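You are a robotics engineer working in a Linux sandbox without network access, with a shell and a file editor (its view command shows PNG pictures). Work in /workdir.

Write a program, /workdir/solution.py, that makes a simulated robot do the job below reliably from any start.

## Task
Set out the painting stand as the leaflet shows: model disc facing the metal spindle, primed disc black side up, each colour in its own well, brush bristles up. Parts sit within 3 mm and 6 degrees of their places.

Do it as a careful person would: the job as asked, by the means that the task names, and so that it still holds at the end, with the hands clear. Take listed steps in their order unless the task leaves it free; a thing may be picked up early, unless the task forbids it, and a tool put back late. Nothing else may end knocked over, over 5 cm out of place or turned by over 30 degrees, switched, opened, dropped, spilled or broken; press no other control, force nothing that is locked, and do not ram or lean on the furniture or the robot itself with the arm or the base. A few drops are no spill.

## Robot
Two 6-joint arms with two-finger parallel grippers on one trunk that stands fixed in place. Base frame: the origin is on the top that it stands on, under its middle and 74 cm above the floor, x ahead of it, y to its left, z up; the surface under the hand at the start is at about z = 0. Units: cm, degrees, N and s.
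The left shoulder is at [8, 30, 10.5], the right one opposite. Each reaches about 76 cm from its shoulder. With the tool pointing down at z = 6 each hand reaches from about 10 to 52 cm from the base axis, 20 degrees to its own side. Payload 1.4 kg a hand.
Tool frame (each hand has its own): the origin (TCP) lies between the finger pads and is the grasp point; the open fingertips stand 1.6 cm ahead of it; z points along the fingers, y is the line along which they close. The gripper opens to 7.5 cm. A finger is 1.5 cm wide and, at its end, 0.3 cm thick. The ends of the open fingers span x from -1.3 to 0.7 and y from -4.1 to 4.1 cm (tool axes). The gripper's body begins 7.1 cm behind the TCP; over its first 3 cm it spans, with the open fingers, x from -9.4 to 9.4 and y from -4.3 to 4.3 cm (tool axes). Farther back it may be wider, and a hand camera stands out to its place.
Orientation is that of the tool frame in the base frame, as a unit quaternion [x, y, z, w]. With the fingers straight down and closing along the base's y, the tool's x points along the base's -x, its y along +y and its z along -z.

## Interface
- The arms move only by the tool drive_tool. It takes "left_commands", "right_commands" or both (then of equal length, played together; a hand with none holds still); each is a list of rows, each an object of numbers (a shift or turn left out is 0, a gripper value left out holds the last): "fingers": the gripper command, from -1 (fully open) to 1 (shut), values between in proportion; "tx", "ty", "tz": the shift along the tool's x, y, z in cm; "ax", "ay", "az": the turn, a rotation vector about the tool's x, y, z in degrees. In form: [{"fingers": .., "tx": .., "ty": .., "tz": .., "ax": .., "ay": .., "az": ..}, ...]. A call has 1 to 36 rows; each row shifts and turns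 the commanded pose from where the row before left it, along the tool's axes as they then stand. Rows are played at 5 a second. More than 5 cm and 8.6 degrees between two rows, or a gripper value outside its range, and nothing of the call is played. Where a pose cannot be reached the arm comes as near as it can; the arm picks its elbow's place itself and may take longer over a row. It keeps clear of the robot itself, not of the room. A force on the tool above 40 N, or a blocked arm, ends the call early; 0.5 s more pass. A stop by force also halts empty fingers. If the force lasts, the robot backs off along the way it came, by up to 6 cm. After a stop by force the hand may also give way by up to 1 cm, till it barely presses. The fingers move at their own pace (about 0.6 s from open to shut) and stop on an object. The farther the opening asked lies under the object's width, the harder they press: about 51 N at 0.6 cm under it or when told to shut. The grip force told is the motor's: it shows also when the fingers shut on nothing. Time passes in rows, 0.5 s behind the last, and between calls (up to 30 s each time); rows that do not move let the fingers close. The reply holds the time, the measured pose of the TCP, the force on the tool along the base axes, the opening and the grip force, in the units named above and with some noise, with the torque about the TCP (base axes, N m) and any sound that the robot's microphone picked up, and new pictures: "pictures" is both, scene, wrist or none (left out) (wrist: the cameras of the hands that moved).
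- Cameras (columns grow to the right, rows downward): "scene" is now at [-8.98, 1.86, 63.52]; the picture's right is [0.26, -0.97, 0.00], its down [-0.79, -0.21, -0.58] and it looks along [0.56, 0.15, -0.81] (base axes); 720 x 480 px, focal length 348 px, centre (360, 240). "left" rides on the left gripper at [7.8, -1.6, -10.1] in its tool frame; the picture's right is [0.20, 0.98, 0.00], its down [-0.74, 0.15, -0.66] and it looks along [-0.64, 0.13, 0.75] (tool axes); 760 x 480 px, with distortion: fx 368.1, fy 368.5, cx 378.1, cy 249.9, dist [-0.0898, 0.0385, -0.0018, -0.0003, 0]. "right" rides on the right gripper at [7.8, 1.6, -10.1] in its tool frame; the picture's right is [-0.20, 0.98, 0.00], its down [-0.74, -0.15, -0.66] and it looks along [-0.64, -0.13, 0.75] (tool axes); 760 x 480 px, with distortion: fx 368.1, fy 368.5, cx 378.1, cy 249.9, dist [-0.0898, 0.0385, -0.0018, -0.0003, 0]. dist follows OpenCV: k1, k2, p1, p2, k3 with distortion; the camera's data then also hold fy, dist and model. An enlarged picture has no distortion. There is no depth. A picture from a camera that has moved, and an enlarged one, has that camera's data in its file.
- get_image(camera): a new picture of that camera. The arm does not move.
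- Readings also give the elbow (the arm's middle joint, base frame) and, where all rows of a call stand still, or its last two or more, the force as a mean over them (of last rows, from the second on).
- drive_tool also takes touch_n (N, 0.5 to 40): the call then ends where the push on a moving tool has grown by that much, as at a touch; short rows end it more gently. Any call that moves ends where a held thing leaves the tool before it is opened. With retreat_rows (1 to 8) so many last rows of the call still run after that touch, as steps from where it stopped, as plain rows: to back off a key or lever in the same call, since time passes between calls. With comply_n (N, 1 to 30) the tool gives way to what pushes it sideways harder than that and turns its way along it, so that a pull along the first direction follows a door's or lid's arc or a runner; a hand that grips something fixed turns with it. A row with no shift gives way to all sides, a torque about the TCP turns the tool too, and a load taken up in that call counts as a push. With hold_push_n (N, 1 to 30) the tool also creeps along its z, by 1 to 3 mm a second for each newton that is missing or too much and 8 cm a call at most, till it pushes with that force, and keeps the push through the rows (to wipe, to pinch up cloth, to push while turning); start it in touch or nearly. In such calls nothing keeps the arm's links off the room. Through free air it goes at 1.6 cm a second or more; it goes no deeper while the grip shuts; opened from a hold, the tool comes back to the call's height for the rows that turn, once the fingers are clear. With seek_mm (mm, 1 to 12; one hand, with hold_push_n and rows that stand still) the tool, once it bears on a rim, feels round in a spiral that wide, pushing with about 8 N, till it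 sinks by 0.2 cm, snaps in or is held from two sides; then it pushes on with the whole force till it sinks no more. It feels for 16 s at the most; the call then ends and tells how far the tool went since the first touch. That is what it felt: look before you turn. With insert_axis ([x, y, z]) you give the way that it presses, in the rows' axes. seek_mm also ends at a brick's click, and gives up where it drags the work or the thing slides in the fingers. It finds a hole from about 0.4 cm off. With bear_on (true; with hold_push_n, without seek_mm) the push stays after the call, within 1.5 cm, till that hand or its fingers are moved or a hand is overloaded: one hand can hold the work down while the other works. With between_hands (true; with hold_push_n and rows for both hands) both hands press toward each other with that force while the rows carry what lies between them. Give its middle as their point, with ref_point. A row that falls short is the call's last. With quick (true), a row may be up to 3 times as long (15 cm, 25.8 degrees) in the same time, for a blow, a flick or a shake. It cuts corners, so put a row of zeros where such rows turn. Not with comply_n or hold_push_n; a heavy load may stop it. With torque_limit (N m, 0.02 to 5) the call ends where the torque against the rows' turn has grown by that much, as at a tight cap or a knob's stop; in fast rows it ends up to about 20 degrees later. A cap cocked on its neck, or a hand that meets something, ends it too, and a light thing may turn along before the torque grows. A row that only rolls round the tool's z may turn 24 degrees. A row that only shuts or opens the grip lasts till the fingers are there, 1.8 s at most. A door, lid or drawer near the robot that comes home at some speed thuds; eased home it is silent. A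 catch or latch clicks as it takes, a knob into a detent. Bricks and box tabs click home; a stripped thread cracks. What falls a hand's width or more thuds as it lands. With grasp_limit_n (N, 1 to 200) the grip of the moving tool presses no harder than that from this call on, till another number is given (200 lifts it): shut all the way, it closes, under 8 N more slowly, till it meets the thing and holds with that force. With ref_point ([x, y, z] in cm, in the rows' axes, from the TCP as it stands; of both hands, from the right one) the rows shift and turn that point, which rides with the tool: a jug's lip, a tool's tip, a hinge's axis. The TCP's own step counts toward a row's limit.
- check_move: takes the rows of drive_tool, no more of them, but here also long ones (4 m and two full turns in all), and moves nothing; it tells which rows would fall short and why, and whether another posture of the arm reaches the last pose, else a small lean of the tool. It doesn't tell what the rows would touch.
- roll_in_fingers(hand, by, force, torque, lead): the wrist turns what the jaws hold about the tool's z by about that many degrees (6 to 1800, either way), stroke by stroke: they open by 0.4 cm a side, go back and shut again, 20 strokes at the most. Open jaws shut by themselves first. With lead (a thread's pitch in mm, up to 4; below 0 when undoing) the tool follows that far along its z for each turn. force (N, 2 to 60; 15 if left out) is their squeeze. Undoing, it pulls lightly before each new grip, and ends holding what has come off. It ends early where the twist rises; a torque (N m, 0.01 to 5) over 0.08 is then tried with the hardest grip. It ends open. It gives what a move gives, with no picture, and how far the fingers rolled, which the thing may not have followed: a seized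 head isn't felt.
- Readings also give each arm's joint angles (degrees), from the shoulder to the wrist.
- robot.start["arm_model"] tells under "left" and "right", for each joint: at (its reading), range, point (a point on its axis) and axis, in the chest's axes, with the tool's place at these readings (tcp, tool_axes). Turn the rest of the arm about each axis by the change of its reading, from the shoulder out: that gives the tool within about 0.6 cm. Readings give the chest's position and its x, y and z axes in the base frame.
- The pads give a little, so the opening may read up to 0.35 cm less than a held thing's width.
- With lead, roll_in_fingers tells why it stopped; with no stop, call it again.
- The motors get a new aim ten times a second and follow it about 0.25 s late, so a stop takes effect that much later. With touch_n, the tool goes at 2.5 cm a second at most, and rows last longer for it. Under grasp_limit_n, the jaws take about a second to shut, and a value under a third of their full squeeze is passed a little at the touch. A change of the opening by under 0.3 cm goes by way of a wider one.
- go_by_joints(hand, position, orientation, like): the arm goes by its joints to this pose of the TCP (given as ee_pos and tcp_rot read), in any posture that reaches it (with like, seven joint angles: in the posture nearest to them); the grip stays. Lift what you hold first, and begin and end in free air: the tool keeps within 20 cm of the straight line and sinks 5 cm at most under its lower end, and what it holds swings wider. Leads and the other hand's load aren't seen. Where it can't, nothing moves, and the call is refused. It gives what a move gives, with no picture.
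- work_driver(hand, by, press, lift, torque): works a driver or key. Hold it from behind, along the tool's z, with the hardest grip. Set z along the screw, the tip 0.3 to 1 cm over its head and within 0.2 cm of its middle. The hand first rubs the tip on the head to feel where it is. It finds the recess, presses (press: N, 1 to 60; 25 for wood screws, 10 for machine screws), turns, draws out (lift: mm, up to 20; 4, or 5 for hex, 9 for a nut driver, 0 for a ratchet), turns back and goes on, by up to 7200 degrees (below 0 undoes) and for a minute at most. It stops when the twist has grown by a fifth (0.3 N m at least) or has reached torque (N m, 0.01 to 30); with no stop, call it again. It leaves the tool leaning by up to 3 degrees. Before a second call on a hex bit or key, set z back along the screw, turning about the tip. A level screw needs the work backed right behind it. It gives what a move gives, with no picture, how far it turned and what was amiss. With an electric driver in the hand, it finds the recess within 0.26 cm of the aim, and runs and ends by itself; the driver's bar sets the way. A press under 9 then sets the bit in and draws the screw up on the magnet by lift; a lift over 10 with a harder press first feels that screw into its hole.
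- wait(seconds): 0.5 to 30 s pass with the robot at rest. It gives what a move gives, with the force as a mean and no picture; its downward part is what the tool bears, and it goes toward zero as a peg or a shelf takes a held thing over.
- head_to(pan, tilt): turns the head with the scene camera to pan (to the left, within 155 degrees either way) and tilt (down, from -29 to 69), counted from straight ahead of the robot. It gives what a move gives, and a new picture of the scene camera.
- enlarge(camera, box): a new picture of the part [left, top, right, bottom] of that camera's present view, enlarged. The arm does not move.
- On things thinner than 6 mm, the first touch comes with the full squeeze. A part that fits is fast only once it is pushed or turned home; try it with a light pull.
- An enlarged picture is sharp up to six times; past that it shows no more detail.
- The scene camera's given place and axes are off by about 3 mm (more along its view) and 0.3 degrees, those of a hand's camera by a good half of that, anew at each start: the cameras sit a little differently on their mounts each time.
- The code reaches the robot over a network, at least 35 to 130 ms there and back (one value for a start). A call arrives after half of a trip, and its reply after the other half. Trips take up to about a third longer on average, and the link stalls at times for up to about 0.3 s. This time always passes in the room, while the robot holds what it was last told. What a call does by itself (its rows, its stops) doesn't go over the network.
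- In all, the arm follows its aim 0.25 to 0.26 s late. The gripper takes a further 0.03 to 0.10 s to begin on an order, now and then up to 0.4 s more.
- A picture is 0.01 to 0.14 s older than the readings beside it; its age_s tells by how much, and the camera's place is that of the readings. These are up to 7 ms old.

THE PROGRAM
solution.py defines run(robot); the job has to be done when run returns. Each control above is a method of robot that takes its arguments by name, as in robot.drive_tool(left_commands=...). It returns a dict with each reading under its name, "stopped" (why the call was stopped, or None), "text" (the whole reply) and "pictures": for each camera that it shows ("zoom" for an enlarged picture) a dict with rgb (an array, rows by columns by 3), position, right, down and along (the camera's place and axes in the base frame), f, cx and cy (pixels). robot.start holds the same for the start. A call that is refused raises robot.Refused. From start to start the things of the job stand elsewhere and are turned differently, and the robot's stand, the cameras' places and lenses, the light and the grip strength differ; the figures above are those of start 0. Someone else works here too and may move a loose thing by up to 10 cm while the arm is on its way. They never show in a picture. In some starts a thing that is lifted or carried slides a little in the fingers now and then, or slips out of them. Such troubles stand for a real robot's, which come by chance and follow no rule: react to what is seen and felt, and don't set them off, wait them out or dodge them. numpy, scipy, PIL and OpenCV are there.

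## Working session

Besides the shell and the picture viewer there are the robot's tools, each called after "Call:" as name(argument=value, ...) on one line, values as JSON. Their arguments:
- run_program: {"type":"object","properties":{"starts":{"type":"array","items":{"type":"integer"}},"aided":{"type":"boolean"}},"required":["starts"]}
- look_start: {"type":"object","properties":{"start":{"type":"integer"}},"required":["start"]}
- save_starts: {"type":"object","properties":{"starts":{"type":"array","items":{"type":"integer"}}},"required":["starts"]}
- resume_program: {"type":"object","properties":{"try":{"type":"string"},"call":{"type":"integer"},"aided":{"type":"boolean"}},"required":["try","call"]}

Start 0 reads:
t: 0.0
left_ee_pos: [39.61, 29.66, 10.97]
left_tcp_rot: [0.0, 1.0, -0.002, -0.015]
left_force: [0.4, -0.1, 0.5]
left_ft_torque: [0.0, -0.01, 0.02]
left_width: 7.49
left_gripper_force: 0.0
left_joint angles: [0.4, 25.8, 0.0, 76.6, 79.3, 89.7, 0.4]
left_elbow: [19.49, 29.9, 34.3]
right_ee_pos: [39.76, -29.66, 11.79]
right_tcp_rot: [-0.001, 1.0, 0.002, -0.017]
right_force: [0.0, 0.6, -0.2]
right_ft_torque: [0.02, -0.02, -0.01]
right_width: 7.49
right_gripper_force: 0.2
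right_joint angles: [0.4, 26.7, 0.0, 73.6, 81.8, 89.7, 0.4]
right_elbow: [19.78, -29.9, 34.08]
chest position: [-0.01, 0.0, 10.48]
chest axes: [[1.0, 0.0, 0.0], [0.0, 1.0, 0.0], [0.0, 0.0, 1.0]]
head pan, tilt: [14.8, 54.5]
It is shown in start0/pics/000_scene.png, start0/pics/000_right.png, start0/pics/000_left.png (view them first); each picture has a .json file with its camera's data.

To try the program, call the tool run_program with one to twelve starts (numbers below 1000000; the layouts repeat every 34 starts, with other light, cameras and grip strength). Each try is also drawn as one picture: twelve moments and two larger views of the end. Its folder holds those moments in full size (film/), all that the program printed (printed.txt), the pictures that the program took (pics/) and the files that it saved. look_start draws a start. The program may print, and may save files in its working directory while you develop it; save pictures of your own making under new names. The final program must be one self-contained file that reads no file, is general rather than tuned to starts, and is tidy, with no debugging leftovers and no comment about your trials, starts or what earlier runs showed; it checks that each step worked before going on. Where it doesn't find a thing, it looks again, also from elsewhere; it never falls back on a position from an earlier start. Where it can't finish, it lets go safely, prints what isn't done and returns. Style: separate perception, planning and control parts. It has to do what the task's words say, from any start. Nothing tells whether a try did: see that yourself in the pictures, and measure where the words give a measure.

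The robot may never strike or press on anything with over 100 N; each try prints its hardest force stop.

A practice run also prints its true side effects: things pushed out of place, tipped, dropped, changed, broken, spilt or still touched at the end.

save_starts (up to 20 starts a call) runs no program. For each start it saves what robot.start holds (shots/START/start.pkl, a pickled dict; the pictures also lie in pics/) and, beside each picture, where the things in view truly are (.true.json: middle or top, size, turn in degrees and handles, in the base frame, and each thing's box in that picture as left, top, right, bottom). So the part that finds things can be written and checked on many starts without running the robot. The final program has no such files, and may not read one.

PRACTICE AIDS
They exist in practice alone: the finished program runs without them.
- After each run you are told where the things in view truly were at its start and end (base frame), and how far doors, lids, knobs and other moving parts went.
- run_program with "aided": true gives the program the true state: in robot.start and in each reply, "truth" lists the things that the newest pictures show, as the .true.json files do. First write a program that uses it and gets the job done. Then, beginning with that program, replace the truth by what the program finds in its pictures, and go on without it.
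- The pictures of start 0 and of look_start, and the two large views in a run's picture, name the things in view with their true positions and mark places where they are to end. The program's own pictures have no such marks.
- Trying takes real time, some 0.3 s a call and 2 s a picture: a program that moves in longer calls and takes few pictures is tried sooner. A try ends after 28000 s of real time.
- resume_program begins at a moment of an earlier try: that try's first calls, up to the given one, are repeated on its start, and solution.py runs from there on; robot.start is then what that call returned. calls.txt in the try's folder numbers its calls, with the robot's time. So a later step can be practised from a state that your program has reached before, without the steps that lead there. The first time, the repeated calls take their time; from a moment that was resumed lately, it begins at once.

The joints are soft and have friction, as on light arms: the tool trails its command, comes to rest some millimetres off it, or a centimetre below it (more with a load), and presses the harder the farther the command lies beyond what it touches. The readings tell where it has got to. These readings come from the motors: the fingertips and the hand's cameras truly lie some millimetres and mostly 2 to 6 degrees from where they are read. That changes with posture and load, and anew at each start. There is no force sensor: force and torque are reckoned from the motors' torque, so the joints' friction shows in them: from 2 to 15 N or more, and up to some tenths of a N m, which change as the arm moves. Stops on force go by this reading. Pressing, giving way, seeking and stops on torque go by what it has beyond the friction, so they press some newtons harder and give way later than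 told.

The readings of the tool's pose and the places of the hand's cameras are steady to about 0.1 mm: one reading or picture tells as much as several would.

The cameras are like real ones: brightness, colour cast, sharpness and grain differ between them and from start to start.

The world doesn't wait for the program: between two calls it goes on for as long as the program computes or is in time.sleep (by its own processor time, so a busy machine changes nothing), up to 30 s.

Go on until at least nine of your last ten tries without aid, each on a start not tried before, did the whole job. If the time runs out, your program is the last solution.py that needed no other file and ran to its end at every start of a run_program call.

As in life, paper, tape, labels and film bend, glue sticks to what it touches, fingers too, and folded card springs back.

```bash
cd /workdir && ls -laR . | head -50 && cat start0/pics/*.json; nproc; free -g; python3 -c "import cv2, scipy, numpy; print(cv2.__version__, scipy.__version__, numpy.__version__)"
```

```text
.:
total 16
drwxr-xr-x  4 agent agent 4096 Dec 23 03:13 .
drwxr-xr-x 22 root  root  4096 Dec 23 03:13 ..
drwxr-xr-x  2 agent agent 4096 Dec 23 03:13 pics
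drwxr-xr-x  3 agent agent 4096 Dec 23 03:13 start0

./pics:
total 8
drwxr-xr-x 2 agent agent 4096 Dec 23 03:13 .
drwxr-xr-x 4 agent agent 4096 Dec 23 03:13 ..

./start0:
total 12
drwxr-xr-x 3 agent agent 4096 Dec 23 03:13 .
drwxr-xr-x 4 agent agent 4096 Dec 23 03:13 ..
drwxr-xr-x 2 agent agent 4096 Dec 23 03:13 pics

./start0/pics:
total 1428
drwxr-xr-x 2 agent agent   4096 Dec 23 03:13 .
drwxr-xr-x 3 agent agent   4096 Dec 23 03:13 ..
-rw-r--r-- 1 agent agent    275 Jan  1  1970 000_left.json
-rw-r--r-- 1 agent agent 394045 Jan  1  1970 000_left.png
-rw-r--r-- 1 agent agent    277 Jan  1  1970 000_right.json
-rw-r--r-- 1 agent agent 512259 Jan  1  1970 000_right.png
-rw-r--r-- 1 agent agent    194 Jan  1  1970 000_scene.json
-rw-r--r-- 1 agent agent 525976 Jan  1  1970 000_scene.png
{"position": [32.17, 28.14, 21.29], "right": [-0.2052, 0.9787, 0.0008], "down": [0.7574, 0.1583, 0.6335], "along": [0.6199, 0.1306, -0.7737], "f": 368.1, "cx": 378.1, "cy": 249.9, "fy": 368.5, "dist": [-0.0898, 0.0385, -0.0018, -0.0003, 0], "model": "radial", "age_s": 0.025}{"position": [32.4, -28.23, 22.11], "right": [0.2002, 0.9797, -0.0034], "down": [0.7619, -0.1535, 0.6292], "along": [0.6159, -0.1286, -0.7772], "f": 368.1, "cx": 378.1, "cy": 249.9, "fy": 368.5, "dist": [-0.0898, 0.0385, -0.0018, -0.0003, 0], "model": "radial", "age_s": 0.032}{"position": [-8.98, 1.86, 63.52], "right": [0.2557, -0.9667, 0.0], "down": [-0.7871, -0.2082, -0.5806], "along": [0.5613, 0.1485, -0.8142], "f": 347.7, "cx": 360.0, "cy": 240.0, "age_s": 0.048}2
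               total        used        free      shared  buff/cache   available
Mem:               3           0           3           0           0           3
Swap:              0           0           0
4.12.0 1.16.1 2.3.5
```

View /workdir/start0/pics/000_scene.png

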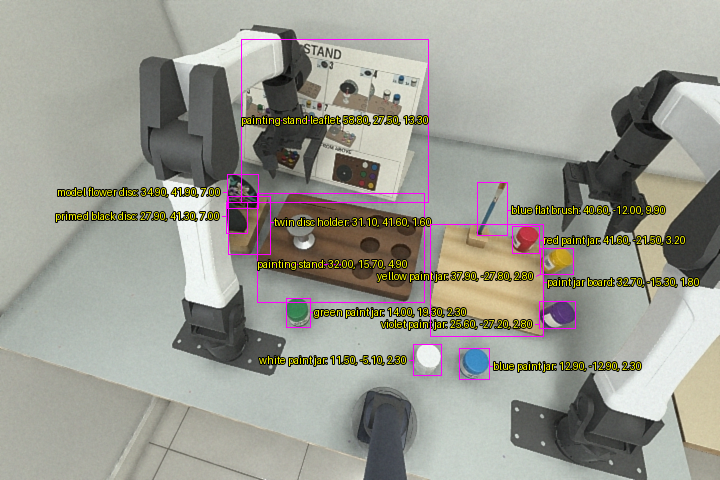

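View /workdir/start0/pics/000_right.png

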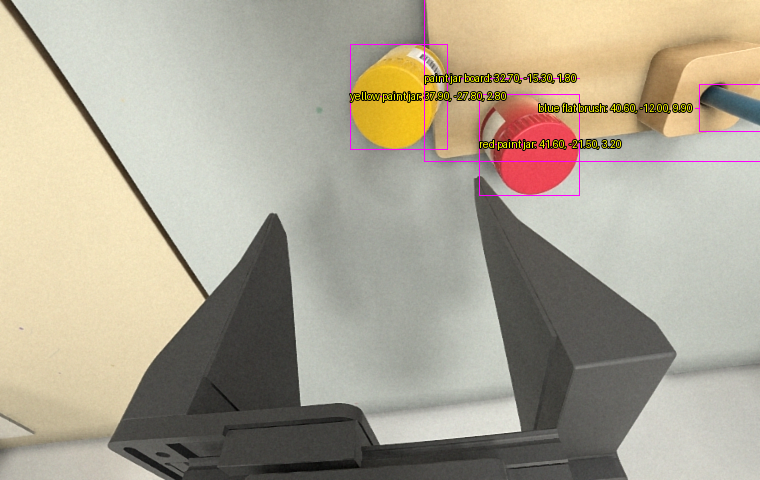

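View /workdir/start0/pics/000_left.png

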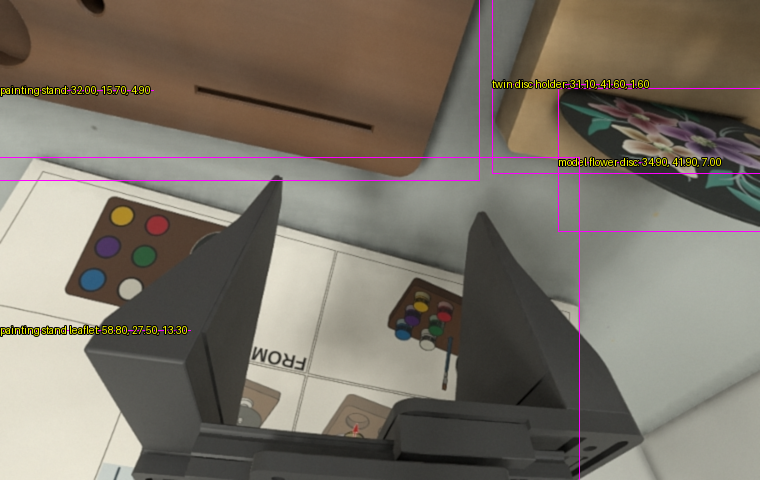

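Call:
save_starts(starts=[0,1,2,3,4,5,6,7,8,9,10,11,12,13,14,15,16,17,18,19])

```text
shots/0: start.pkl, pics/000_scene.true.json, pics/000_right.true.json, pics/000_left.true.json
shots/1: start.pkl, pics/000_scene.true.json, pics/000_right.true.json, pics/000_left.true.json
shots/2: start.pkl, pics/000_scene.true.json, pics/000_right.true.json, pics/000_left.true.json
shots/3: start.pkl, pics/000_scene.true.json, pics/000_right.true.json, pics/000_left.true.json
shots/4: start.pkl, pics/000_scene.true.json, pics/000_right.true.json, pics/000_left.true.json
shots/5: start.pkl, pics/000_scene.true.json, pics/000_right.true.json, pics/000_left.true.json
shots/6: start.pkl, pics/000_scene.true.json, pics/000_right.true.json, pics/000_left.true.json
shots/7: start.pkl, pics/000_scene.true.json, pics/000_right.true.json, pics/000_left.true.json
shots/8: start.pkl, pics/000_scene.true.json, pics/000_right.true.json, pics/000_left.true.json
shots/9: start.pkl, pics/000_scene.true.json, pics/000_right.true.json, pics/000_left.true.json
shots/10: start.pkl, pics/000_scene.true.json, pics/000_right.true.json, pics/000_left.true.json
shots/11: start.pkl, pics/000_scene.true.json, pics/000_right.true.json, pics/000_left.true.json
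shots/12: start.pkl, pics/000_scene.true.json, pics/000_right.true.json, pics/000_left.true.json
shots/13: start.pkl, pics/000_scene.true.json, pics/000_right.true.json, pics/000_left.true.json
shots/14: start.pkl, pics/000_scene.true.json, pics/000_right.true.json, pics/000_left.true.json
shots/15: start.pkl, pics/000_scene.true.json, pics/000_right.true.json, pics/000_left.true.json
shots/16: start.pkl, pics/000_scene.true.json, pics/000_right.true.json, pics/000_left.true.json
shots/17: start.pkl, pics/000_scene.true.json, pics/000_right.true.json, pics/000_left.true.json
shots/18: start.pkl, pics/000_scene.true.json, pics/000_right.true.json, pics/000_left.true.json
shots/19: start.pkl, pics/000_scene.true.json, pics/000_right.true.json, pics/000_left.true.json
```

Call:
look_start(start=1)

```text
t: 0.0
left_ee_pos: [39.65, 29.64, 10.88]
left_tcp_rot: [0.0, 1.0, -0.003, -0.014]
left_force: [0.5, -0.8, 0.4]
left_ft_torque: [0.0, -0.01, -0.04]
left_width: 7.5
left_gripper_force: 0.1
left_joint angles: [0.4, 25.8, 0.0, 76.8, 79.0, 89.7, 0.4]
left_elbow: [19.52, 29.89, 34.3]
right_ee_pos: [39.81, -29.63, 11.67]
right_tcp_rot: [-0.001, 1.0, 0.003, -0.017]
right_force: [0.6, 1.6, 0.3]
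right_ft_torque: [0.03, -0.04, -0.02]
right_width: 7.5
right_gripper_force: 0.0
right_joint angles: [0.4, 26.7, 0.0, 73.8, 81.6, 89.6, 0.3]
right_elbow: [19.9, -29.89, 34.1]
chest position: [-0.01, 0.01, 10.5]
chest axes: [[1.0, 0.0, 0.0], [0.0, 1.0, 0.0], [0.0, 0.0, 1.0]]
head pan, tilt: [7.0, 57.0]
pictures: runs/002_start1/pics/000_scene.png, runs/002_start1/pics/000_right.png, runs/002_start1/pics/000_left.png
```

Call:
save_starts(starts=[20,21,22,23,24,25,26,27,28,29,30,31,32,33])

```text
shots/20: start.pkl, pics/000_scene.true.json, pics/000_right.true.json, pics/000_left.true.json
shots/21: start.pkl, pics/000_scene.true.json, pics/000_right.true.json, pics/000_left.true.json
shots/22: start.pkl, pics/000_scene.true.json, pics/000_right.true.json, pics/000_left.true.json
shots/23: start.pkl, pics/000_scene.true.json, pics/000_right.true.json, pics/000_left.true.json
shots/24: start.pkl, pics/000_scene.true.json, pics/000_right.true.json, pics/000_left.true.json
shots/25: start.pkl, pics/000_scene.true.json, pics/000_right.true.json, pics/000_left.true.json
shots/26: start.pkl, pics/000_scene.true.json, pics/000_right.true.json, pics/000_left.true.json
shots/27: start.pkl, pics/000_scene.true.json, pics/000_right.true.json, pics/000_left.true.json
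shots/28: start.pkl, pics/000_scene.true.json, pics/000_right.true.json, pics/000_left.true.json
shots/29: start.pkl, pics/000_scene.true.json, pics/000_right.true.json, pics/000_left.true.json
shots/30: start.pkl, pics/000_scene.true.json, pics/000_right.true.json, pics/000_left.true.json
shots/31: start.pkl, pics/000_scene.true.json, pics/000_right.true.json, pics/000_left.true.json
shots/32: start.pkl, pics/000_scene.true.json, pics/000_right.true.json, pics/000_left.true.json
start 33: the simulator could not run this start; take another
```

```bash
cd /workdir && ls -R shots/0; cat shots/0/pics/000_scene.true.json; echo; python3 -c "
import pickle
s=pickle.load(open('shots/0/start.pkl','rb'))
for k,v in s.items():
    if k=='pictures':
        for c,p in v.items(): print(c,{a:(b if a!='rgb' else b.shape) for a,b in p.items()})
    else: print(k,v)
"
```

```text
shots/0:
pics
start.pkl

shots/0/pics:
000_left.json
000_left.png
000_left.true.json
000_right.json
000_right.png
000_right.true.json
000_scene.json
000_scene.png
000_scene.true.json
{"time_s": 0.0, "things": [{"name": "painting stand", "centre": [32.0, 15.7, 4.9], "size": [32.0, 19.6, 9.7], "yaw": -90.0, "tilt": 0, "foot_top_z": [0.0, 9.7], "box": [257, 193, 424, 302]}, {"name": "model flower disc", "centre": [34.9, 41.9, 7.0], "size": [12.0, 12.0, 0.1], "yaw": -85.0, "tilt": 87, "foot_top_z": [1.0, 13.0], "box": [227, 174, 258, 208]}, {"name": "primed black disc", "centre": [27.9, 41.3, 7.0], "size": [12.0, 12.0, 0.1], "yaw": -85.0, "tilt": 87, "foot_top_z": [1.0, 13.0], "box": [226, 202, 247, 233]}, {"name": "white paint jar", "centre": [11.5, -5.1, 2.3], "size": [4.0, 4.0, 4.6], "yaw": 61.0, "tilt": 0, "foot_top_z": [0.0, 4.6], "box": [413, 344, 441, 375]}, {"name": "blue paint jar", "centre": [12.9, -12.9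, 2.3], "size": [4.0, 4.0, 4.6], "yaw": -81.0, "tilt": 0, "foot_top_z": [0.0, 4.6], "box": [459, 348, 489, 379]}, {"name": "green paint jar", "centre": [14.0, 19.3, 2.3], "size": [4.0, 4.0, 4.6], "yaw": -57.0, "tilt": 0, "foot_top_z": [0.0, 4.6], "box": [286, 298, 310, 327]}, {"name": "violet paint jar", "centre": [25.6, -27.2, 2.8], "size": [4.0, 4.0, 4.6], "yaw": -17.0, "tilt": 19, "foot_top_z": [-0.2, 5.7], "box": [539, 301, 575, 328]}, {"name": "red paint jar", "centre": [41.6, -21.5, 3.2], "size": [4.0, 4.0, 4.6], "yaw": 92.0, "tilt": 0, "foot_top_z": [0.9, 5.5], "box": [512, 226, 539, 253]}, {"name": "yellow paint jar", "centre": [37.9, -27.8, 2.8], "size": [4.0, 4.0, 4.6], "yaw": 107.0, "tilt": 18, "foot_top_z": [-0.2, 5.7], "box": [540, 248, 573, 274]}, {"name": "blue flat brush", "centre": [40.6, -12.0, 9.9], "size": [1.1, 0.9, 17.5], "yaw": -92.0, "tilt": 0, "foot_top_z": [1.1, 18.6], "box": [477, 182, 507, 235]}, {"name": "twin disc holder", "centre": [31.1, 41.6, 1.6], "size": [13.0, 14.0, 3.2], "yaw": -85.0, "tilt": 0, "foot_top_z": [0.0, 3.2], "box": [228, 196, 270, 254]}, {"name": "painting stand leaflet", "centre": [58.8, 27.5, 13.3], "size": [42.0, 19.3, 26.5], "yaw": -95.0, "tilt": 0, "foot_top_z": [0.0, 26.5], "box": [241, 39, 428, 202]}, {"name": "paint jar board", "centre": [32.7, -15.3, 1.8], "size": [21.0, 21.0, 3.5], "yaw": -92.0, "tilt": 0, "foot_top_z": [0.0, 3.5], "box": [430, 224, 543, 336]}]}
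stopped None
text t: 0.0
left_ee_pos: [39.61, 29.66, 10.97]
left_tcp_rot: [0.0, 1.0, -0.002, -0.015]
left_force: [0.4, -0.1, 0.5]
left_ft_torque: [0.0, -0.01, 0.02]
left_width: 7.49
left_gripper_force: 0.0
left_joint angles: [0.4, 25.8, 0.0, 76.6, 79.3, 89.7, 0.4]
left_elbow: [19.49, 29.9, 34.3]
right_ee_pos: [39.76, -29.66, 11.79]
right_tcp_rot: [-0.001, 1.0, 0.002, -0.017]
right_force: [0.0, 0.6, -0.2]
right_ft_torque: [0.02, -0.02, -0.01]
right_width: 7.49
right_gripper_force: 0.2
right_joint angles: [0.4, 26.7, 0.0, 73.6, 81.8, 89.7, 0.4]
right_elbow: [19.78, -29.9, 34.08]
chest position: [-0.01, 0.0, 10.48]
chest axes: [[1.0, 0.0, 0.0], [0.0, 1.0, 0.0], [0.0, 0.0, 1.0]]
head pan, tilt: [14.8, 54.5]
t 0.0
left_ee_pos [39.61, 29.66, 10.97]
left_tcp_rot [0.0, 1.0, -0.002, -0.015]
left_force [0.4, -0.1, 0.5]
left_ft_torque [0.0, -0.01, 0.02]
left_width 7.49
left_gripper_force 0.0
left_joint angles [0.4, 25.8, 0.0, 76.6, 79.3, 89.7, 0.4]
left_elbow [19.49, 29.9, 34.3]
right_ee_pos [39.76, -29.66, 11.79]
right_tcp_rot [-0.001, 1.0, 0.002, -0.017]
right_force [0.0, 0.6, -0.2]
right_ft_torque [0.02, -0.02, -0.01]
right_width 7.49
right_gripper_force 0.2
right_joint angles [0.4, 26.7, 0.0, 73.6, 81.8, 89.7, 0.4]
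right_elbow [19.78, -29.9, 34.08]
chest position [-0.01, 0.0, 10.48]
chest axes [[1.0, 0.0, 0.0], [0.0, 1.0, 0.0], [0.0, 0.0, 1.0]]
head pan, tilt [14.8, 54.5]
scene {'position': array([-8.98,  1.86, 63.52]), 'right': array([ 0.2557, -0.9667,  0.    ]), 'down': array([-0.7871, -0.2082, -0.5806]), 'along': array([ 0.5613,  0.1485, -0.8142]), 'f': 347.7, 'cx': 360.0, 'cy': 240.0, 'age_s': 0.048, 'rgb': (480, 720, 3)}
right {'position': array([ 32.4 , -28.23,  22.11]), 'right': array([ 0.2002,  0.9797, -0.0034]), 'down': array([ 0.7619, -0.1535,  0.6292]), 'along': array([ 0.6159, -0.1286, -0.7772]), 'f': 368.1, 'cx': 378.1, 'cy': 249.9, 'fy': 368.5, 'dist': array([-0.0898,  0.0385, -0.0018, -0.0003,  0.    ]), 'model': 'radial', 'age_s': 0.032, 'rgb': (480, 760, 3)}
left {'position': array([32.17, 28.14, 21.29]), 'right': array([-2.052e-01,  9.787e-01,  8.000e-04]), 'down': array([0.7574, 0.1583, 0.6335]), 'along': array([ 0.6199,  0.1306, -0.7737]), 'f': 368.1, 'cx': 378.1, 'cy': 249.9, 'fy': 368.5, 'dist': array([-0.0898,  0.0385, -0.0018, -0.0003,  0.    ]), 'model': 'radial', 'age_s': 0.025, 'rgb': (480, 760, 3)}
arm_model {'left': {'at': [0.36, 25.84, 0.0, 76.56, 79.28, 89.69, 0.4], 'range': [[-148.0, 173.0], [-88.0, 118.0], [0.0, 0.0], [2.0, 175.0], [-88.0, 88.0], [2.0, 178.0], [-118.0, 118.0]], 'point': [[6.0, 30.0, -4.09], [8.0, 29.98, 0.0], [8.0, 29.98, 0.0], [19.5, 29.91, 23.76], [44.72, 29.75, 24.37], [48.45, 29.73, 16.85], [44.4, 29.74, 13.44]], 'axis': [[0.0, 0.0, -1.0], [0.0063, 1.0, 0.0], [0.0, 0.0, 0.0], [0.0063, 1.0, 0.0], [0.0063, 1.0, 0.0], [0.9996, -0.0063, -0.0292], [0.0293, 0.0053, 0.9996]], 'slides': [False, False, False, False, False, False, False], 'tcp': [39.62, 29.67, 0.48], 'tool_axes': [[-0.9996, -0.0008, 0.0293], [-0.0009, 1.0, -0.0052], [-0.0293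, -0.0053, -0.9996]]}, 'right': {'at': [0.43, 26.66, 0.0, 73.58, 81.79, 89.74, 0.37], 'range': [[-148.0, 173.0], [-88.0, 118.0], [0.0, 0.0], [2.0, 175.0], [-88.0, 88.0], [2.0, 178.0], [-118.0, 118.0]], 'point': [[6.0, -30.0, -4.09], [8.0, -29.98, 0.0], [8.0, -29.98, 0.0], [19.85, -29.89, 23.6], [45.02, -29.71, 25.15], [48.71, -29.68, 17.61], [44.63, -29.7, 14.22]], 'axis': [[0.0, 0.0, 1.0], [-0.0075, 1.0, 0.0], [0.0, 0.0, 0.0], [-0.0075, 1.0, 0.0], [-0.0075, 1.0, 0.0], [-0.9993, -0.0075, 0.0355], [-0.0355, 0.0042, -0.9994]], 'slides': [False, False, False, False, False, False, False], 'tcp': [39.77, -29.65, 1.29], 'tool_axes': [[-0.9994, -0.001, 0.0355], [-0.0009, 1.0, 0.0042], [-0.0355, 0.0042, -0.9994]]}}
```

View /workdir/runs/002_start1/pics/000_scene.png

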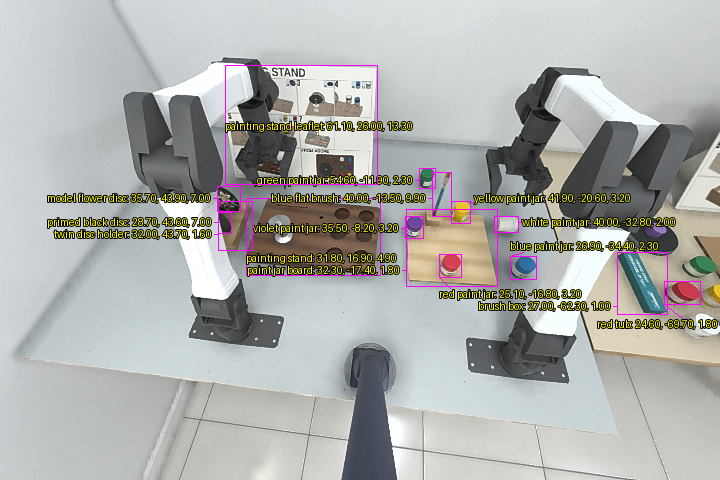

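```bash
cd /workdir && cat > tab.py <<'E'
import json,glob,pickle
allt={}
for s in range(33):
    d={}
    for c in ['scene','left','right']:
        for t in json.load(open(f'shots/{s}/pics/000_{c}.true.json'))['things']:
            d.setdefault(t['name'],t)
    allt[s]=d
names=sorted({n for d in allt.values() for n in d})
print(names)
for n in ['painting stand','twin disc holder','model flower disc','primed black disc','painting stand leaflet','paint jar board','blue flat brush']:
    print(n)
    for s in range(33):
        t=allt[s].get(n)
        if t: print('  ',s,t['centre'],t['size'] if s<1 or t['size']!=allt[0][n]['size'] else '',t['yaw'],t['tilt'], {k:v for k,v in t.items() if k not in('name','centre','size','yaw','tilt','box','foot_top_z')} or '',end=';')
    print()
for s in range(33):
    print(s,end=' ')
    for c in 'white blue green violet red yellow'.split():
        t=allt[s].get(c+' paint jar')
        print(c[0], (t['centre'],t['tilt']) if t else None,end=' ')
    print()
E
python3 tab.py
```

```text
['blue flat brush', 'blue paint jar', 'brush box', 'green paint jar', 'model flower disc', 'paint jar board', 'painting stand', 'painting stand leaflet', 'primed black disc', 'red paint jar', 'red tub', 'twin disc holder', 'violet paint jar', 'white paint jar', 'yellow paint jar']
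painting stand
   0 [32.0, 15.7, 4.9] [32.0, 19.6, 9.7] -90.0 0 ;   1 [31.8, 16.9, 4.9]  -90.0 0 ;   2 [31.7, 15.9, 4.9]  -86.0 0 ;   3 [27.5, -1.7, 4.9]  -179.0 0 ;   4 [31.9, 20.8, 4.9]  -83.0 0 ;   5 [32.8, 16.2, 4.9]  -94.0 0 ;   6 [28.2, 28.2, 4.9]  -178.0 0 ;   7 [32.3, 14.0, 4.9]  -90.0 0 ;   8 [32.3, 14.0, 4.9]  -90.0 0 ;   9 [32.0, 12.6, 4.9]  -87.0 0 ;   10 [32.6, 14.3, 4.9]  -89.0 0 ;   11 [25.5, 19.4, 4.9]  -89.0 0 ;   12 [26.0, 9.8, 4.9]  -83.0 0 ;   13 [32.5, 26.7, 4.9]  -93.0 0 ;   14 [26.7, -5.1, 4.9]  -116.0 0 ;   15 [27.3, 9.0, 4.9]  -90.0 0 ;   16 [27.3, 15.9, 4.9]  177.0 0 ;   17 [32.1, 15.7, 4.9]  -90.0 0 ;   18 [25.6, 13.4, 4.9]  -85.0 0 ;   19 [24.2, -14.0, 4.9]  -88.0 0 ;   20 [22.3, -16.0, 4.9]  -90.0 0 ;   21 [32.3, -16.0, 4.9]  -90.0 0 ;   22 [32.1, 25.2, 4.9]  -82.0 0 ;   23 [32.3, -16.0, 4.9]  -90.0 0 ;   24 [24.8, 15.6, 4.9]  89.0 0 ;   25 [27.1, -17.3, 4.9]  91.0 0 ;   26 [32.1, 23.0, 4.9]  -90.0 0 ;   27 [32.3, 24.0, 4.9]  -90.0 0 ;   28 [32.7, 25.8, 4.9]  -91.0 0 ;   29 [32.3, 14.0, 4.9]  -90.0 0 ;   30 [32.6, 17.4, 4.9]  -91.0 0 ;   31 [32.3, 19.0, 4.9]  -90.0 0 ;   32 [27.3, -12.1, 4.9]  179.0 0 ;
twin disc holder
   0 [31.1, 41.6, 1.6] [13.0, 14.0, 3.2] -85.0 0 ;   1 [32.0, 43.7, 1.6]  -88.0 0 ;   2 [30.4, 43.9, 1.6]  -92.0 0 ;   3 [31.1, 21.6, 1.6]  -98.0 0 ;   4 [31.1, 46.4, 1.6]  -91.0 0 ;   5 [30.7, 43.7, 1.6]  -96.0 0 ;   6 [30.6, 48.5, 1.6]  -86.0 0 ;   7 [30.6, 39.6, 1.6]  -93.0 0 ;   8 [30.2, 43.5, 1.6]  -86.0 0 ;   9 [30.8, 40.9, 1.6]  -85.0 0 ;   10 [30.6, 38.7, 1.6]  -88.0 0 ;   11 [31.7, 45.8, 1.6]  -111.0 0 ;   12 [26.5, 38.0, 1.6]  -98.0 0 ;   13 [31.7, 53.0, 1.6]  -92.0 0 ;   14 [30.5, 23.5, 1.6]  -93.0 0 ;   15 [26.6, 38.6, 1.6]  -86.0 0 ;   16 [30.1, 38.7, 1.6]  -95.0 0 ;   17 [31.1, 42.2, 1.6]  -72.0 0 ;   18 [30.7, 44.0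, 1.6]  -84.0 0 ;   19 [30.9, 13.2, 1.6]  -85.0 0 ;   20 [20.6, 9.6, 1.6]  -94.0 0 ;   21 [30.6, 9.9, 1.6]  -85.0 0 ;   22 [30.5, 51.7, 1.6]  -93.0 0 ;   23 [30.8, 10.2, 1.6]  -95.0 0 ;   24 [30.4, 43.4, 1.6]  -84.0 0 ;   25 [30.3, 13.5, 1.6]  -101.0 0 ;   26 [31.7, 52.8, 1.6]  -94.0 0 ;   27 [31.5, 53.0, 1.6]  -95.0 0 ;   28 [31.8, 51.5, 1.6]  -90.0 0 ;   29 [31.9, 41.3, 1.6]  -92.0 0 ;   30 [31.2, 44.0, 1.6]  -80.0 0 ;   31 [32.0, 47.3, 1.6]  -72.0 0 ;   32 [30.4, 13.3, 1.6]  -93.0 0 ;
model flower disc
   0 [34.9, 41.9, 7.0] [12.0, 12.0, 0.1] -85.0 87 ;   1 [35.7, 43.9, 7.0]  -88.0 87 ;   2 [34.2, 43.7, 7.0]  -92.0 87 ;   3 [34.8, 21.1, 7.0]  -98.0 87 ;   4 [34.8, 46.3, 7.0]  -91.0 87 ;   5 [34.5, 43.3, 7.0]  -96.0 87 ;   6 [34.3, 48.8, 7.0]  -86.0 87 ;   7 [34.3, 39.4, 7.0]  -93.0 87 ;   8 [33.9, 43.7, 7.0]  -86.0 87 ;   9 [34.5, 41.2, 7.0]  -85.0 87 ;   10 [34.4, 38.8, 7.0]  -88.0 87 ;   11 [35.2, 44.5, 7.0]  -111.0 87 ;   12 [30.2, 37.4, 7.0]  -98.0 87 ;   13 [35.5, 52.8, 7.0]  -92.0 87 ;   14 [34.2, 23.3, 7.0]  -93.0 87 ;   15 [30.4, 38.9, 7.0]  -86.0 87 ;   16 [33.8, 38.4, 7.0]  -95.0 87 ;   17 [34.7, 43.3, 7.0]  -72.0 87 ;   18 [34.4, 44.5, 7.0]  -84.0 87 ;   19 [34.6, 13.6, 7.0]  -85.0 87 ;   20 [24.3, 9.4, 7.0]  -94.0 87 ;   21 [34.3, 10.2, 7.0]  -85.0 87 ;   22 [34.2, 51.5, 7.0]  -93.0 87 ;   23 [34.5, 9.9, 7.0]  -95.0 87 ;   24 [34.1, 43.8, 7.0]  -84.0 87 ;   25 [33.9, 12.8, 7.0]  -101.0 87 ;   26 [35.4, 52.6, 7.0]  -94.0 87 ;   27 [35.3, 52.6, 7.0]  -95.0 87 ;   28 [35.5, 51.5, 7.0]  -90.0 87 ;   29 [35.6, 41.1, 7.0]  -92.0 87 ;   30 [34.9, 44.7, 7.0]  -80.0 87 ;   31 [35.5, 48.5, 7.0]  -72.0 87 ;   32 [34.2, 13.1, 7.0]  -93.0 87 ;
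primed black disc
   0 [27.9, 41.3, 7.0] [12.0, 12.0, 0.1] -85.0 87 ;   1 [28.7, 43.6, 7.0]  -88.0 87 ;   3 [27.9, 22.1, 7.0]  -98.0 87 ;   4 [27.8, 46.4, 7.0]  -91.0 87 ;   6 [27.4, 48.3, 7.0]  -86.0 87 ;   7 [27.3, 39.8, 7.0]  -93.0 87 ;   8 [26.9, 43.3, 7.0]  -86.0 87 ;   9 [27.6, 40.6, 7.0]  -85.0 87 ;   10 [27.4, 38.6, 7.0]  -88.0 87 ;   12 [23.3, 38.4, 7.0]  -98.0 87 ;   13 [28.5, 53.1, 7.0]  -92.0 87 ;   14 [27.2, 23.7, 7.0]  -93.0 87 ;   15 [23.4, 38.4, 7.0]  -86.0 87 ;   16 [26.9, 39.0, 7.0]  -95.0 87 ;   17 [28.1, 41.2, 7.0]  -72.0 87 ;   18 [27.5, 43.7, 7.0]  -84.0 87 ;   19 [27.7, 13.0, 7.0]  -85.0 87 ;   20 [17.3, 9.9, 7.0]  -94.0 87 ;   21 [27.4, 9.6, 7.0]  -85.0 87 ;   22 [27.2, 51.9, 7.0]  -93.0 87 ;   23 [27.5, 10.5, 7.0]  -95.0 87 ;   24 [27.2, 43.1, 7.0]  -84.0 87 ;   25 [27.1, 14.1, 7.0]  -101.0 87 ;   26 [28.4, 53.0, 7.0]  -94.0 87 ;   27 [28.3, 53.2, 7.0]  -95.0 87 ;   28 [28.6, 51.5, 7.0]  -90.0 87 ;   29 [28.6, 41.4, 7.0]  -92.0 87 ;   30 [28.0, 43.5, 7.0]  -80.0 87 ;   31 [28.9, 46.3, 7.0]  -72.0 87 ;   32 [27.2, 13.4, 7.0]  -93.0 87 ;
painting stand leaflet
   0 [58.8, 27.5, 13.3] [42.0, 19.3, 26.5] -95.0 0 ;   1 [61.1, 26.0, 13.3]  -87.0 0 ;   2 [59.5, 26.4, 13.3]  -95.0 0 ;   3 [61.6, 0.1, 13.3]  -86.0 0 ;   4 [59.0, 25.8, 13.3]  -93.0 0 ;   5 [61.3, 9.9, 13.3]  -89.0 0 ;   6 [61.5, 29.1, 13.3]  -86.0 0 ;   7 [59.8, 15.0, 13.3]  -95.0 0 ;   8 [60.9, 12.2, 13.3]  -90.0 0 ;   9 [58.7, 12.8, 13.3]  -97.0 0 ;   10 [57.3, 21.4, 13.3]  -82.0 0 ;   11 [58.6, 20.2, 13.3]  -87.0 0 ;   12 [51.2, 16.2, 13.3]  -92.0 0 ;   13 [61.8, 31.6, 13.3]  -94.0 0 ;   14 [57.7, 5.0, 13.3]  -81.0 0 ;   15 [51.0, 16.5, 13.3]  -88.0 0 ;   16 [57.7, 14.7, 13.3]  -89.0 0 ;   17 [57.6, 19.2, 13.3]  -82.0 0 ;   18 [57.5, 21.3, 13.3]  -96.0 0 ;   20 [47.5, -8.8, 13.3]  -96.0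 0 ;   21 [59.5, -6.2, 13.3]  -86.0 0 ;   22 [59.9, 21.4, 13.3]  -88.0 0 ;   23 [58.0, -9.7, 13.3]  -103.0 0 ;   24 [60.1, 23.9, 13.3]  -84.0 0 ;   25 [57.0, -3.8, 13.3]  -73.0 0 ;   26 [57.7, 31.8, 13.3]  -87.0 0 ;   27 [57.7, 23.8, 13.3]  -93.0 0 ;   28 [60.1, 20.0, 13.3]  -94.0 0 ;   29 [60.0, 17.0, 13.3]  -95.0 0 ;   30 [58.6, 24.1, 13.3]  -100.0 0 ;   31 [61.3, 17.5, 13.3]  -87.0 0 ;
paint jar board
   0 [32.7, -15.3, 1.8] [21.0, 21.0, 3.5] -92.0 0 ;   1 [32.3, -17.4, 1.8]  -87.0 0 ;   2 [33.0, -13.7, 1.8]  -89.0 0 ;   3 [32.6, -36.5, 1.8]  -90.0 0 ;   4 [32.6, -11.5, 1.8]  -90.0 0 ;   5 [32.2, -13.8, 1.8]  -91.0 0 ;   6 [32.6, -6.5, 1.8]  -90.0 0 ;   7 [32.6, -16.5, 1.8]  -90.0 0 ;   8 [32.6, -16.5, 1.8]  -90.0 0 ;   9 [32.6, -16.5, 1.8]  -90.0 0 ;   10 [32.6, -16.5, 1.8]  -90.0 0 ;   11 [32.6, -11.5, 1.8]  -90.0 0 ;   12 [27.6, -21.5, 1.8]  -90.0 0 ;   13 [32.5, -5.8, 1.8]  -90.0 0 ;   14 [32.6, -36.5, 1.8]  -90.0 0 ;   15 [27.6, -21.5, 1.8]  -90.0 0 ;   16 [32.6, -16.5, 1.8]  -90.0 0 ;   17 [32.6, -16.5, 1.8]  -90.0 0 ;   18 [32.6, -16.5, 1.8]  -90.0 0 ;   19 [32.6, -46.5, 1.8]  -90.0 0 ;   20 [22.6, -46.5, 1.8]  -90.0 0 ;   21 [32.6, -46.5, 1.8]  -90.0 0 ;   22 [32.6, -6.5, 1.8]  -90.0 0 ;   23 [32.6, -46.5, 1.8]  -90.0 0 ;   24 [31.2, -15.0, 1.8]  -90.0 0 ;   25 [32.6, -46.5, 1.8]  -90.0 0 ;   26 [32.6, -6.5, 1.8]  -90.0 0 ;   27 [32.6, -6.5, 1.8]  -90.0 0 ;   28 [32.6, -6.5, 1.8]  -90.0 0 ;   29 [32.6, -16.5, 1.8]  -90.0 0 ;   30 [32.6, -11.5, 1.8]  -90.0 0 ;   31 [32.1, -10.4, 1.8]  -92.0 0 ;   32 [32.6, -46.5, 1.8]  -90.0 0 ;
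blue flat brush
   0 [40.6, -12.0, 9.9] [1.1, 0.9, 17.5] -92.0 0 ;   1 [40.0, -13.5, 9.9]  -87.0 0 ;   2 [40.7, -10.0, 9.9]  -89.0 0 ;   3 [40.5, -32.8, 9.9]  -94.0 0 ;   4 [40.4, -7.9, 9.9]  -90.0 0 ;   5 [40.1, -10.4, 9.9]  -91.0 0 ;   6 [40.4, -2.9, 9.9]  -90.0 0 ;   7 [40.4, -12.9, 9.9]  -90.0 0 ;   8 [40.4, -12.9, 9.9]  -90.0 0 ;   9 [40.4, -12.9, 9.9]  -90.0 0 ;   10 [40.4, -12.9, 9.9]  -90.0 0 ;   11 [40.4, -7.9, 9.9]  -90.0 0 ;   12 [35.4, -17.9, 9.9]  -90.0 0 ;   13 [40.3, -2.3, 9.9]  -90.0 0 ;   14 [40.4, -32.9, 9.9]  -90.0 0 ;   15 [35.4, -17.9, 9.9]  -90.0 0 ;   16 [40.4, -12.9, 9.9]  -90.0 0 ;   17 [40.4, -12.9, 9.9]  -90.0 0 ;   18 [40.4, -12.9, 9.9]  -90.0 0 ;   19 [40.4, -42.9, 9.9]  -90.0 0 ;   20 [30.4, -42.9, 9.9]  -90.0 0 ;   21 [40.4, -42.9, 9.9]  -90.0 0 ;   22 [40.4, -2.9, 9.9]  -90.0 0 ;   23 [40.4, -42.9, 9.9]  -90.0 0 ;   24 [39.1, -11.5, 9.9]  -90.0 0 ;   25 [40.4, -42.9, 9.9]  -90.0 0 ;   26 [40.4, -2.9, 9.9]  -90.0 0 ;   27 [40.4, -2.9, 9.9]  -90.0 0 ;   28 [40.4, -2.9, 9.9]  -90.0 0 ;   29 [40.4, -12.9, 9.9]  -90.0 0 ;   30 [40.4, -7.9, 9.9]  -90.0 0 ;   31 [40.0, -7.1, 9.9]  -92.0 0 ;   32 [40.4, -42.9, 9.9]  -90.0 0 ;
0 w ([11.5, -5.1, 2.3], 0) b ([12.9, -12.9, 2.3], 0) g ([14.0, 19.3, 2.3], 0) v ([25.6, -27.2, 2.8], 19) r ([41.6, -21.5, 3.2], 0) y ([37.9, -27.8, 2.8], 18) 
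1 w ([40.0, -32.8, 2.0], 90) b ([26.9, -34.4, 2.3], 0) g ([54.6, -11.9, 2.3], 0) v ([35.5, -8.2, 3.2], 0) r ([25.1, -16.8, 3.2], 0) y ([41.9, -20.6, 3.2], 0) 
2 w ([15.6, -23.0, 2.3], 0) b ([45.8, -32.2, 2.3], 0) g ([14.4, -3.0, 2.3], 0) v ([16.5, -13.9, 2.3], 0) r ([57.6, -13.1, 2.3], 0) y ([22.9, -29.5, 2.3], 0) 
3 w ([44.9, -38.4, 2.7], 18) b ([58.7, -31.8, 2.3], 0) g ([42.2, -45.0, 3.2], 0) v ([15.3, -45.8, 2.3], 0) r ([35.4, -21.8, 2.0], 89) y ([35.9, -45.9, 3.2], 0) 
4 w ([11.2, 3.1, 2.3], 0) b ([14.2, -3.9, 2.3], 0) g ([26.4, -9.3, 3.2], 0) v ([38.5, -19.6, 3.2], 0) r ([17.2, -26.3, 2.3], 0) y ([59.2, -4.5, 2.3], 0) 
5 w ([54.2, -17.5, 2.3], 0) b ([29.7, -15.8, 3.2], 0) g ([15.2, -10.0, 2.3], 0) v ([36.3, -28.9, 2.0], 89) r ([37.2, -5.6, 3.2], 0) y ([28.6, -30.7, 2.3], 0) 
6 w ([56.9, -7.8, 2.3], 0) b ([43.1, -27.8, 2.3], 0) g ([13.0, -4.4, 2.3], 0) v ([20.3, -16.1, 2.7], 17) r ([35.1, 2.0, 3.2], 0) y ([28.9, 2.5, 3.2], 0) 
7 w ([17.5, -9.7, 2.3], 0) b ([42.1, -6.9, 3.2], 0) g ([12.6, 5.9, 2.3], 0) v ([14.0, -21.0, 2.3], 0) r ([40.4, -31.5, 2.0], 89) y ([32.2, -14.6, 3.2], 0) 
8 w ([15.0, -5.3, 2.3], 0) b ([15.9, -23.0, 2.3], 0) g ([54.2, -20.6, 2.3], 0) v ([39.0, -22.8, 3.2], 0) r ([14.9, -15.8, 2.3], 0) y ([32.8, -12.9, 3.2], 0) 
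9 w ([10.1, -10.3, 2.3], 0) b ([39.8, -34.1, 2.3], 0) g ([32.7, -19.7, 3.2], 0) v ([45.1, -18.9, 2.7], 16) r ([15.9, 7.7, 2.3], 0) y ([16.3, -0.8, 2.3], 0) 
10 w ([16.8, -26.3, 2.3], 0) b ([31.8, -11.8, 3.2], 0) g ([18.6, 4.7, 2.3], 0) v ([37.2, -20.8, 3.2], 0) r ([11.2, -9.6, 2.3], 0) y ([59.0, -15.7, 2.3], 0) 
11 w ([14.9, -3.2, 2.3], 0) b ([6.8, -14.8, 2.3], 0) g ([21.5, -26.5, 2.3], 0) v ([39.3, -12.4, 3.2], 0) r ([17.3, -14.9, 2.3], 0) y ([31.3, -17.0, 3.2], 0) 
12 w ([34.9, -26.2, 3.2], 0) b ([42.5, -38.7, 2.3], 0) g ([53.3, -15.4, 2.3], 0) v ([34.8, -13.1, 3.2], 0) r ([20.9, -38.0, 2.3], 0) y ([6.4, -12.8, 2.3], 0) 
13 w ([38.8, 6.9, 2.0], 90) b ([50.0, -7.2, 2.3], 0) g ([23.2, 0.8, 3.2], 0) v ([10.7, 8.5, 2.3], 0) r ([4.5, -10.3, 2.3], 0) y ([39.6, -21.2, 2.0], 90) 
14 w ([54.6, -36.0, 2.3], 0) b ([43.5, -55.6, 2.3], 0) g ([31.4, -52.0, 2.3], 0) v ([16.9, -47.6, 2.3], 0) r ([20.2, -31.0, 2.7], 17) y ([25.9, -41.0, 3.2], 0) 
15 w ([20.7, -22.4, 3.2], 0) b ([22.0, -36.4, 2.3], 0) g ([32.9, -28.7, 3.2], 0) v ([30.1, -39.0, 2.3], 0) r ([12.4, -8.3, 2.3], 0) y ([11.8, -20.4, 2.3], 0) 
16 w ([52.5, -21.4, 2.3], 0) b ([25.0, -17.5, 3.2], 0) g ([9.3, -7.0, 2.3], 0) v ([41.7, -32.1, 2.0], 89) r ([29.7, -30.9, 2.3], 0) y ([15.4, -22.5, 2.3], 0) 
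17 w ([32.4, -32.9, 2.3], 0) b ([24.0, -10.0, 3.2], 0) g ([28.2, -16.7, 3.2], 0) v ([50.0, -9.8, 2.3], 0) r ([18.0, 4.1, 2.3], 0) y ([15.9, -12.6, 2.3], 0) 
18 w ([17.6, -15.3, 2.0], 89) b ([39.9, -28.8, 2.8], 18) g ([40.2, -37.9, 2.3], 0) v ([12.9, -23.8, 2.3], 0) r ([40.9, -3.6, 2.3], 0) y ([40.6, -21.0, 3.2], 0) 
19 w ([50.5, -42.8, 2.3], 0) b ([27.5, -61.8, 2.3], 0) g ([32.4, -42.9, 3.2], 0) v ([37.7, -56.2, 3.2], 0) r ([17.2, -36.0, 2.3], 0) y ([18.5, -60.1, 2.3], 0) 
20 w ([15.9, -64.6, 2.3], 0) b ([47.9, -40.6, 2.3], 0) g ([-0.8, -42.8, 2.3], 0) v ([18.3, -46.5, 3.2], 0) r ([0.2, -52.1, 2.3], 0) y ([1.4, -9.7, 2.3], 0) 
21 w ([34.8, -37.0, 3.2], 0) b ([10.4, -60.4, 2.3], 0) g ([15.7, -29.1, 2.3], 0) v ([31.3, -62.9, 2.3], 0) r ([16.4, -13.4, 2.3], 0) y ([40.7, -54.0, 3.2], 0) 
22 w ([45.0, -13.0, 2.7], 17) b ([7.9, -11.0, 2.3], 0) g ([33.2, -21.9, 2.3], 0) v ([32.0, -6.3, 3.2], 0) r ([24.8, 3.3, 3.2], 0) y ([15.1, -15.1, 2.3], 0) 
23 w ([12.0, -59.8, 2.3], 0) b ([17.8, -51.0, 2.3], 0) g ([44.9, -65.0, 2.3], 0) v ([31.6, -50.3, 3.2], 0) r ([37.0, -36.8, 3.2], 0) y ([40.2, -54.3, 3.2], 0) 
24 w ([48.8, -11.3, 2.3], 0) b ([46.8, -29.9, 2.3], 0) g ([26.9, -15.2, 3.2], 0) v ([41.4, -5.6, 3.2], 0) r ([17.1, -30.3, 2.3], 0) y ([27.2, -32.1, 2.3], 0) 
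25 w ([24.3, -39.1, 3.2], 0) b ([39.4, -53.2, 3.2], 0) g ([9.7, -54.4, 2.3], 0) v ([39.4, -38.6, 3.2], 0) r ([49.2, -51.2, 2.3], 0) y ([35.9, -64.8, 2.3], 0) 
26 w ([61.9, -6.0, 2.3], 0) b ([33.8, -0.7, 3.2], 0) g ([26.6, 1.8, 3.2], 0) v ([12.3, -10.7, 2.3], 0) r ([16.4, 29.1, 2.3], 0) y ([22.4, -13.1, 3.2], 0) 
27 w ([34.2, -2.8, 3.2], 0) b ([13.0, -16.5, 2.3], 0) g ([14.9, 14.9, 2.3], 0) v ([13.5, -7.4, 2.3], 0) r ([16.0, 2.3, 2.3], 0) y ([47.6, -25.9, 2.3], 0) 
28 w ([37.0, -8.0, 3.2], 0) b ([11.3, 6.9, 2.3], 0) g ([31.7, -21.5, 2.3], 0) v ([17.7, -20.1, 2.3], 0) r ([16.1, 28.5, 2.3], 0) y ([39.0, -15.5, 3.2], 0) 
29 w ([51.5, -27.4, 2.3], 0) b ([25.7, -31.1, 2.3], 0) g ([57.3, -11.7, 2.3], 0) v ([34.7, -20.2, 3.2], 0) r ([17.0, -15.8, 2.3], 0) y ([13.4, -0.6, 2.3], 0) 
30 w ([41.0, -14.9, 3.2], 0) b ([39.7, -24.0, 2.7], 16) g ([11.1, 0.6, 2.3], 0) v ([15.3, -22.1, 2.3], 0) r ([15.8, 27.7, 2.3], 0) y ([53.1, -10.1, 2.3], 0) 
31 w ([10.8, 8.0, 2.3], 0) b ([25.6, -26.4, 2.3], 0) g ([12.7, -3.3, 2.3], 0) v ([35.8, -5.0, 3.2], 0) r ([35.3, -10.5, 3.2], 0) y ([17.6, 18.3, 2.3], 0) 
32 w ([32.9, -49.8, 3.2], 0) b ([41.3, -61.9, 2.0], 90) g ([22.8, -36.3, 3.2], 0) v ([40.8, -36.1, 3.2], 0) r ([31.0, -56.7, 3.2], 0) y ([14.8, -53.7, 2.3], 0) 
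```

```bash
cd /workdir && mkdir -p v && python3 -c "
import pickle,cv2,numpy as np
for k in range(0,33,9):
    ims=[]
    for s in range(k,k+9):
        try: im=pickle.load(open(f'shots/{s}/start.pkl','rb'))['pictures']['scene']['rgb'][:,:,::-1].copy()
        except Exception: im=np.zeros((480,720,3),np.uint8)
        cv2.putText(im,str(s),(10,30),0,1,(0,0,255),2)
        ims.append(im)
    cv2.imwrite(f'v/sheet{k}.png',np.vstack([np.hstack(ims[i:i+3]) for i in (0,3,6)]))
"
```

```text
(no output)
```

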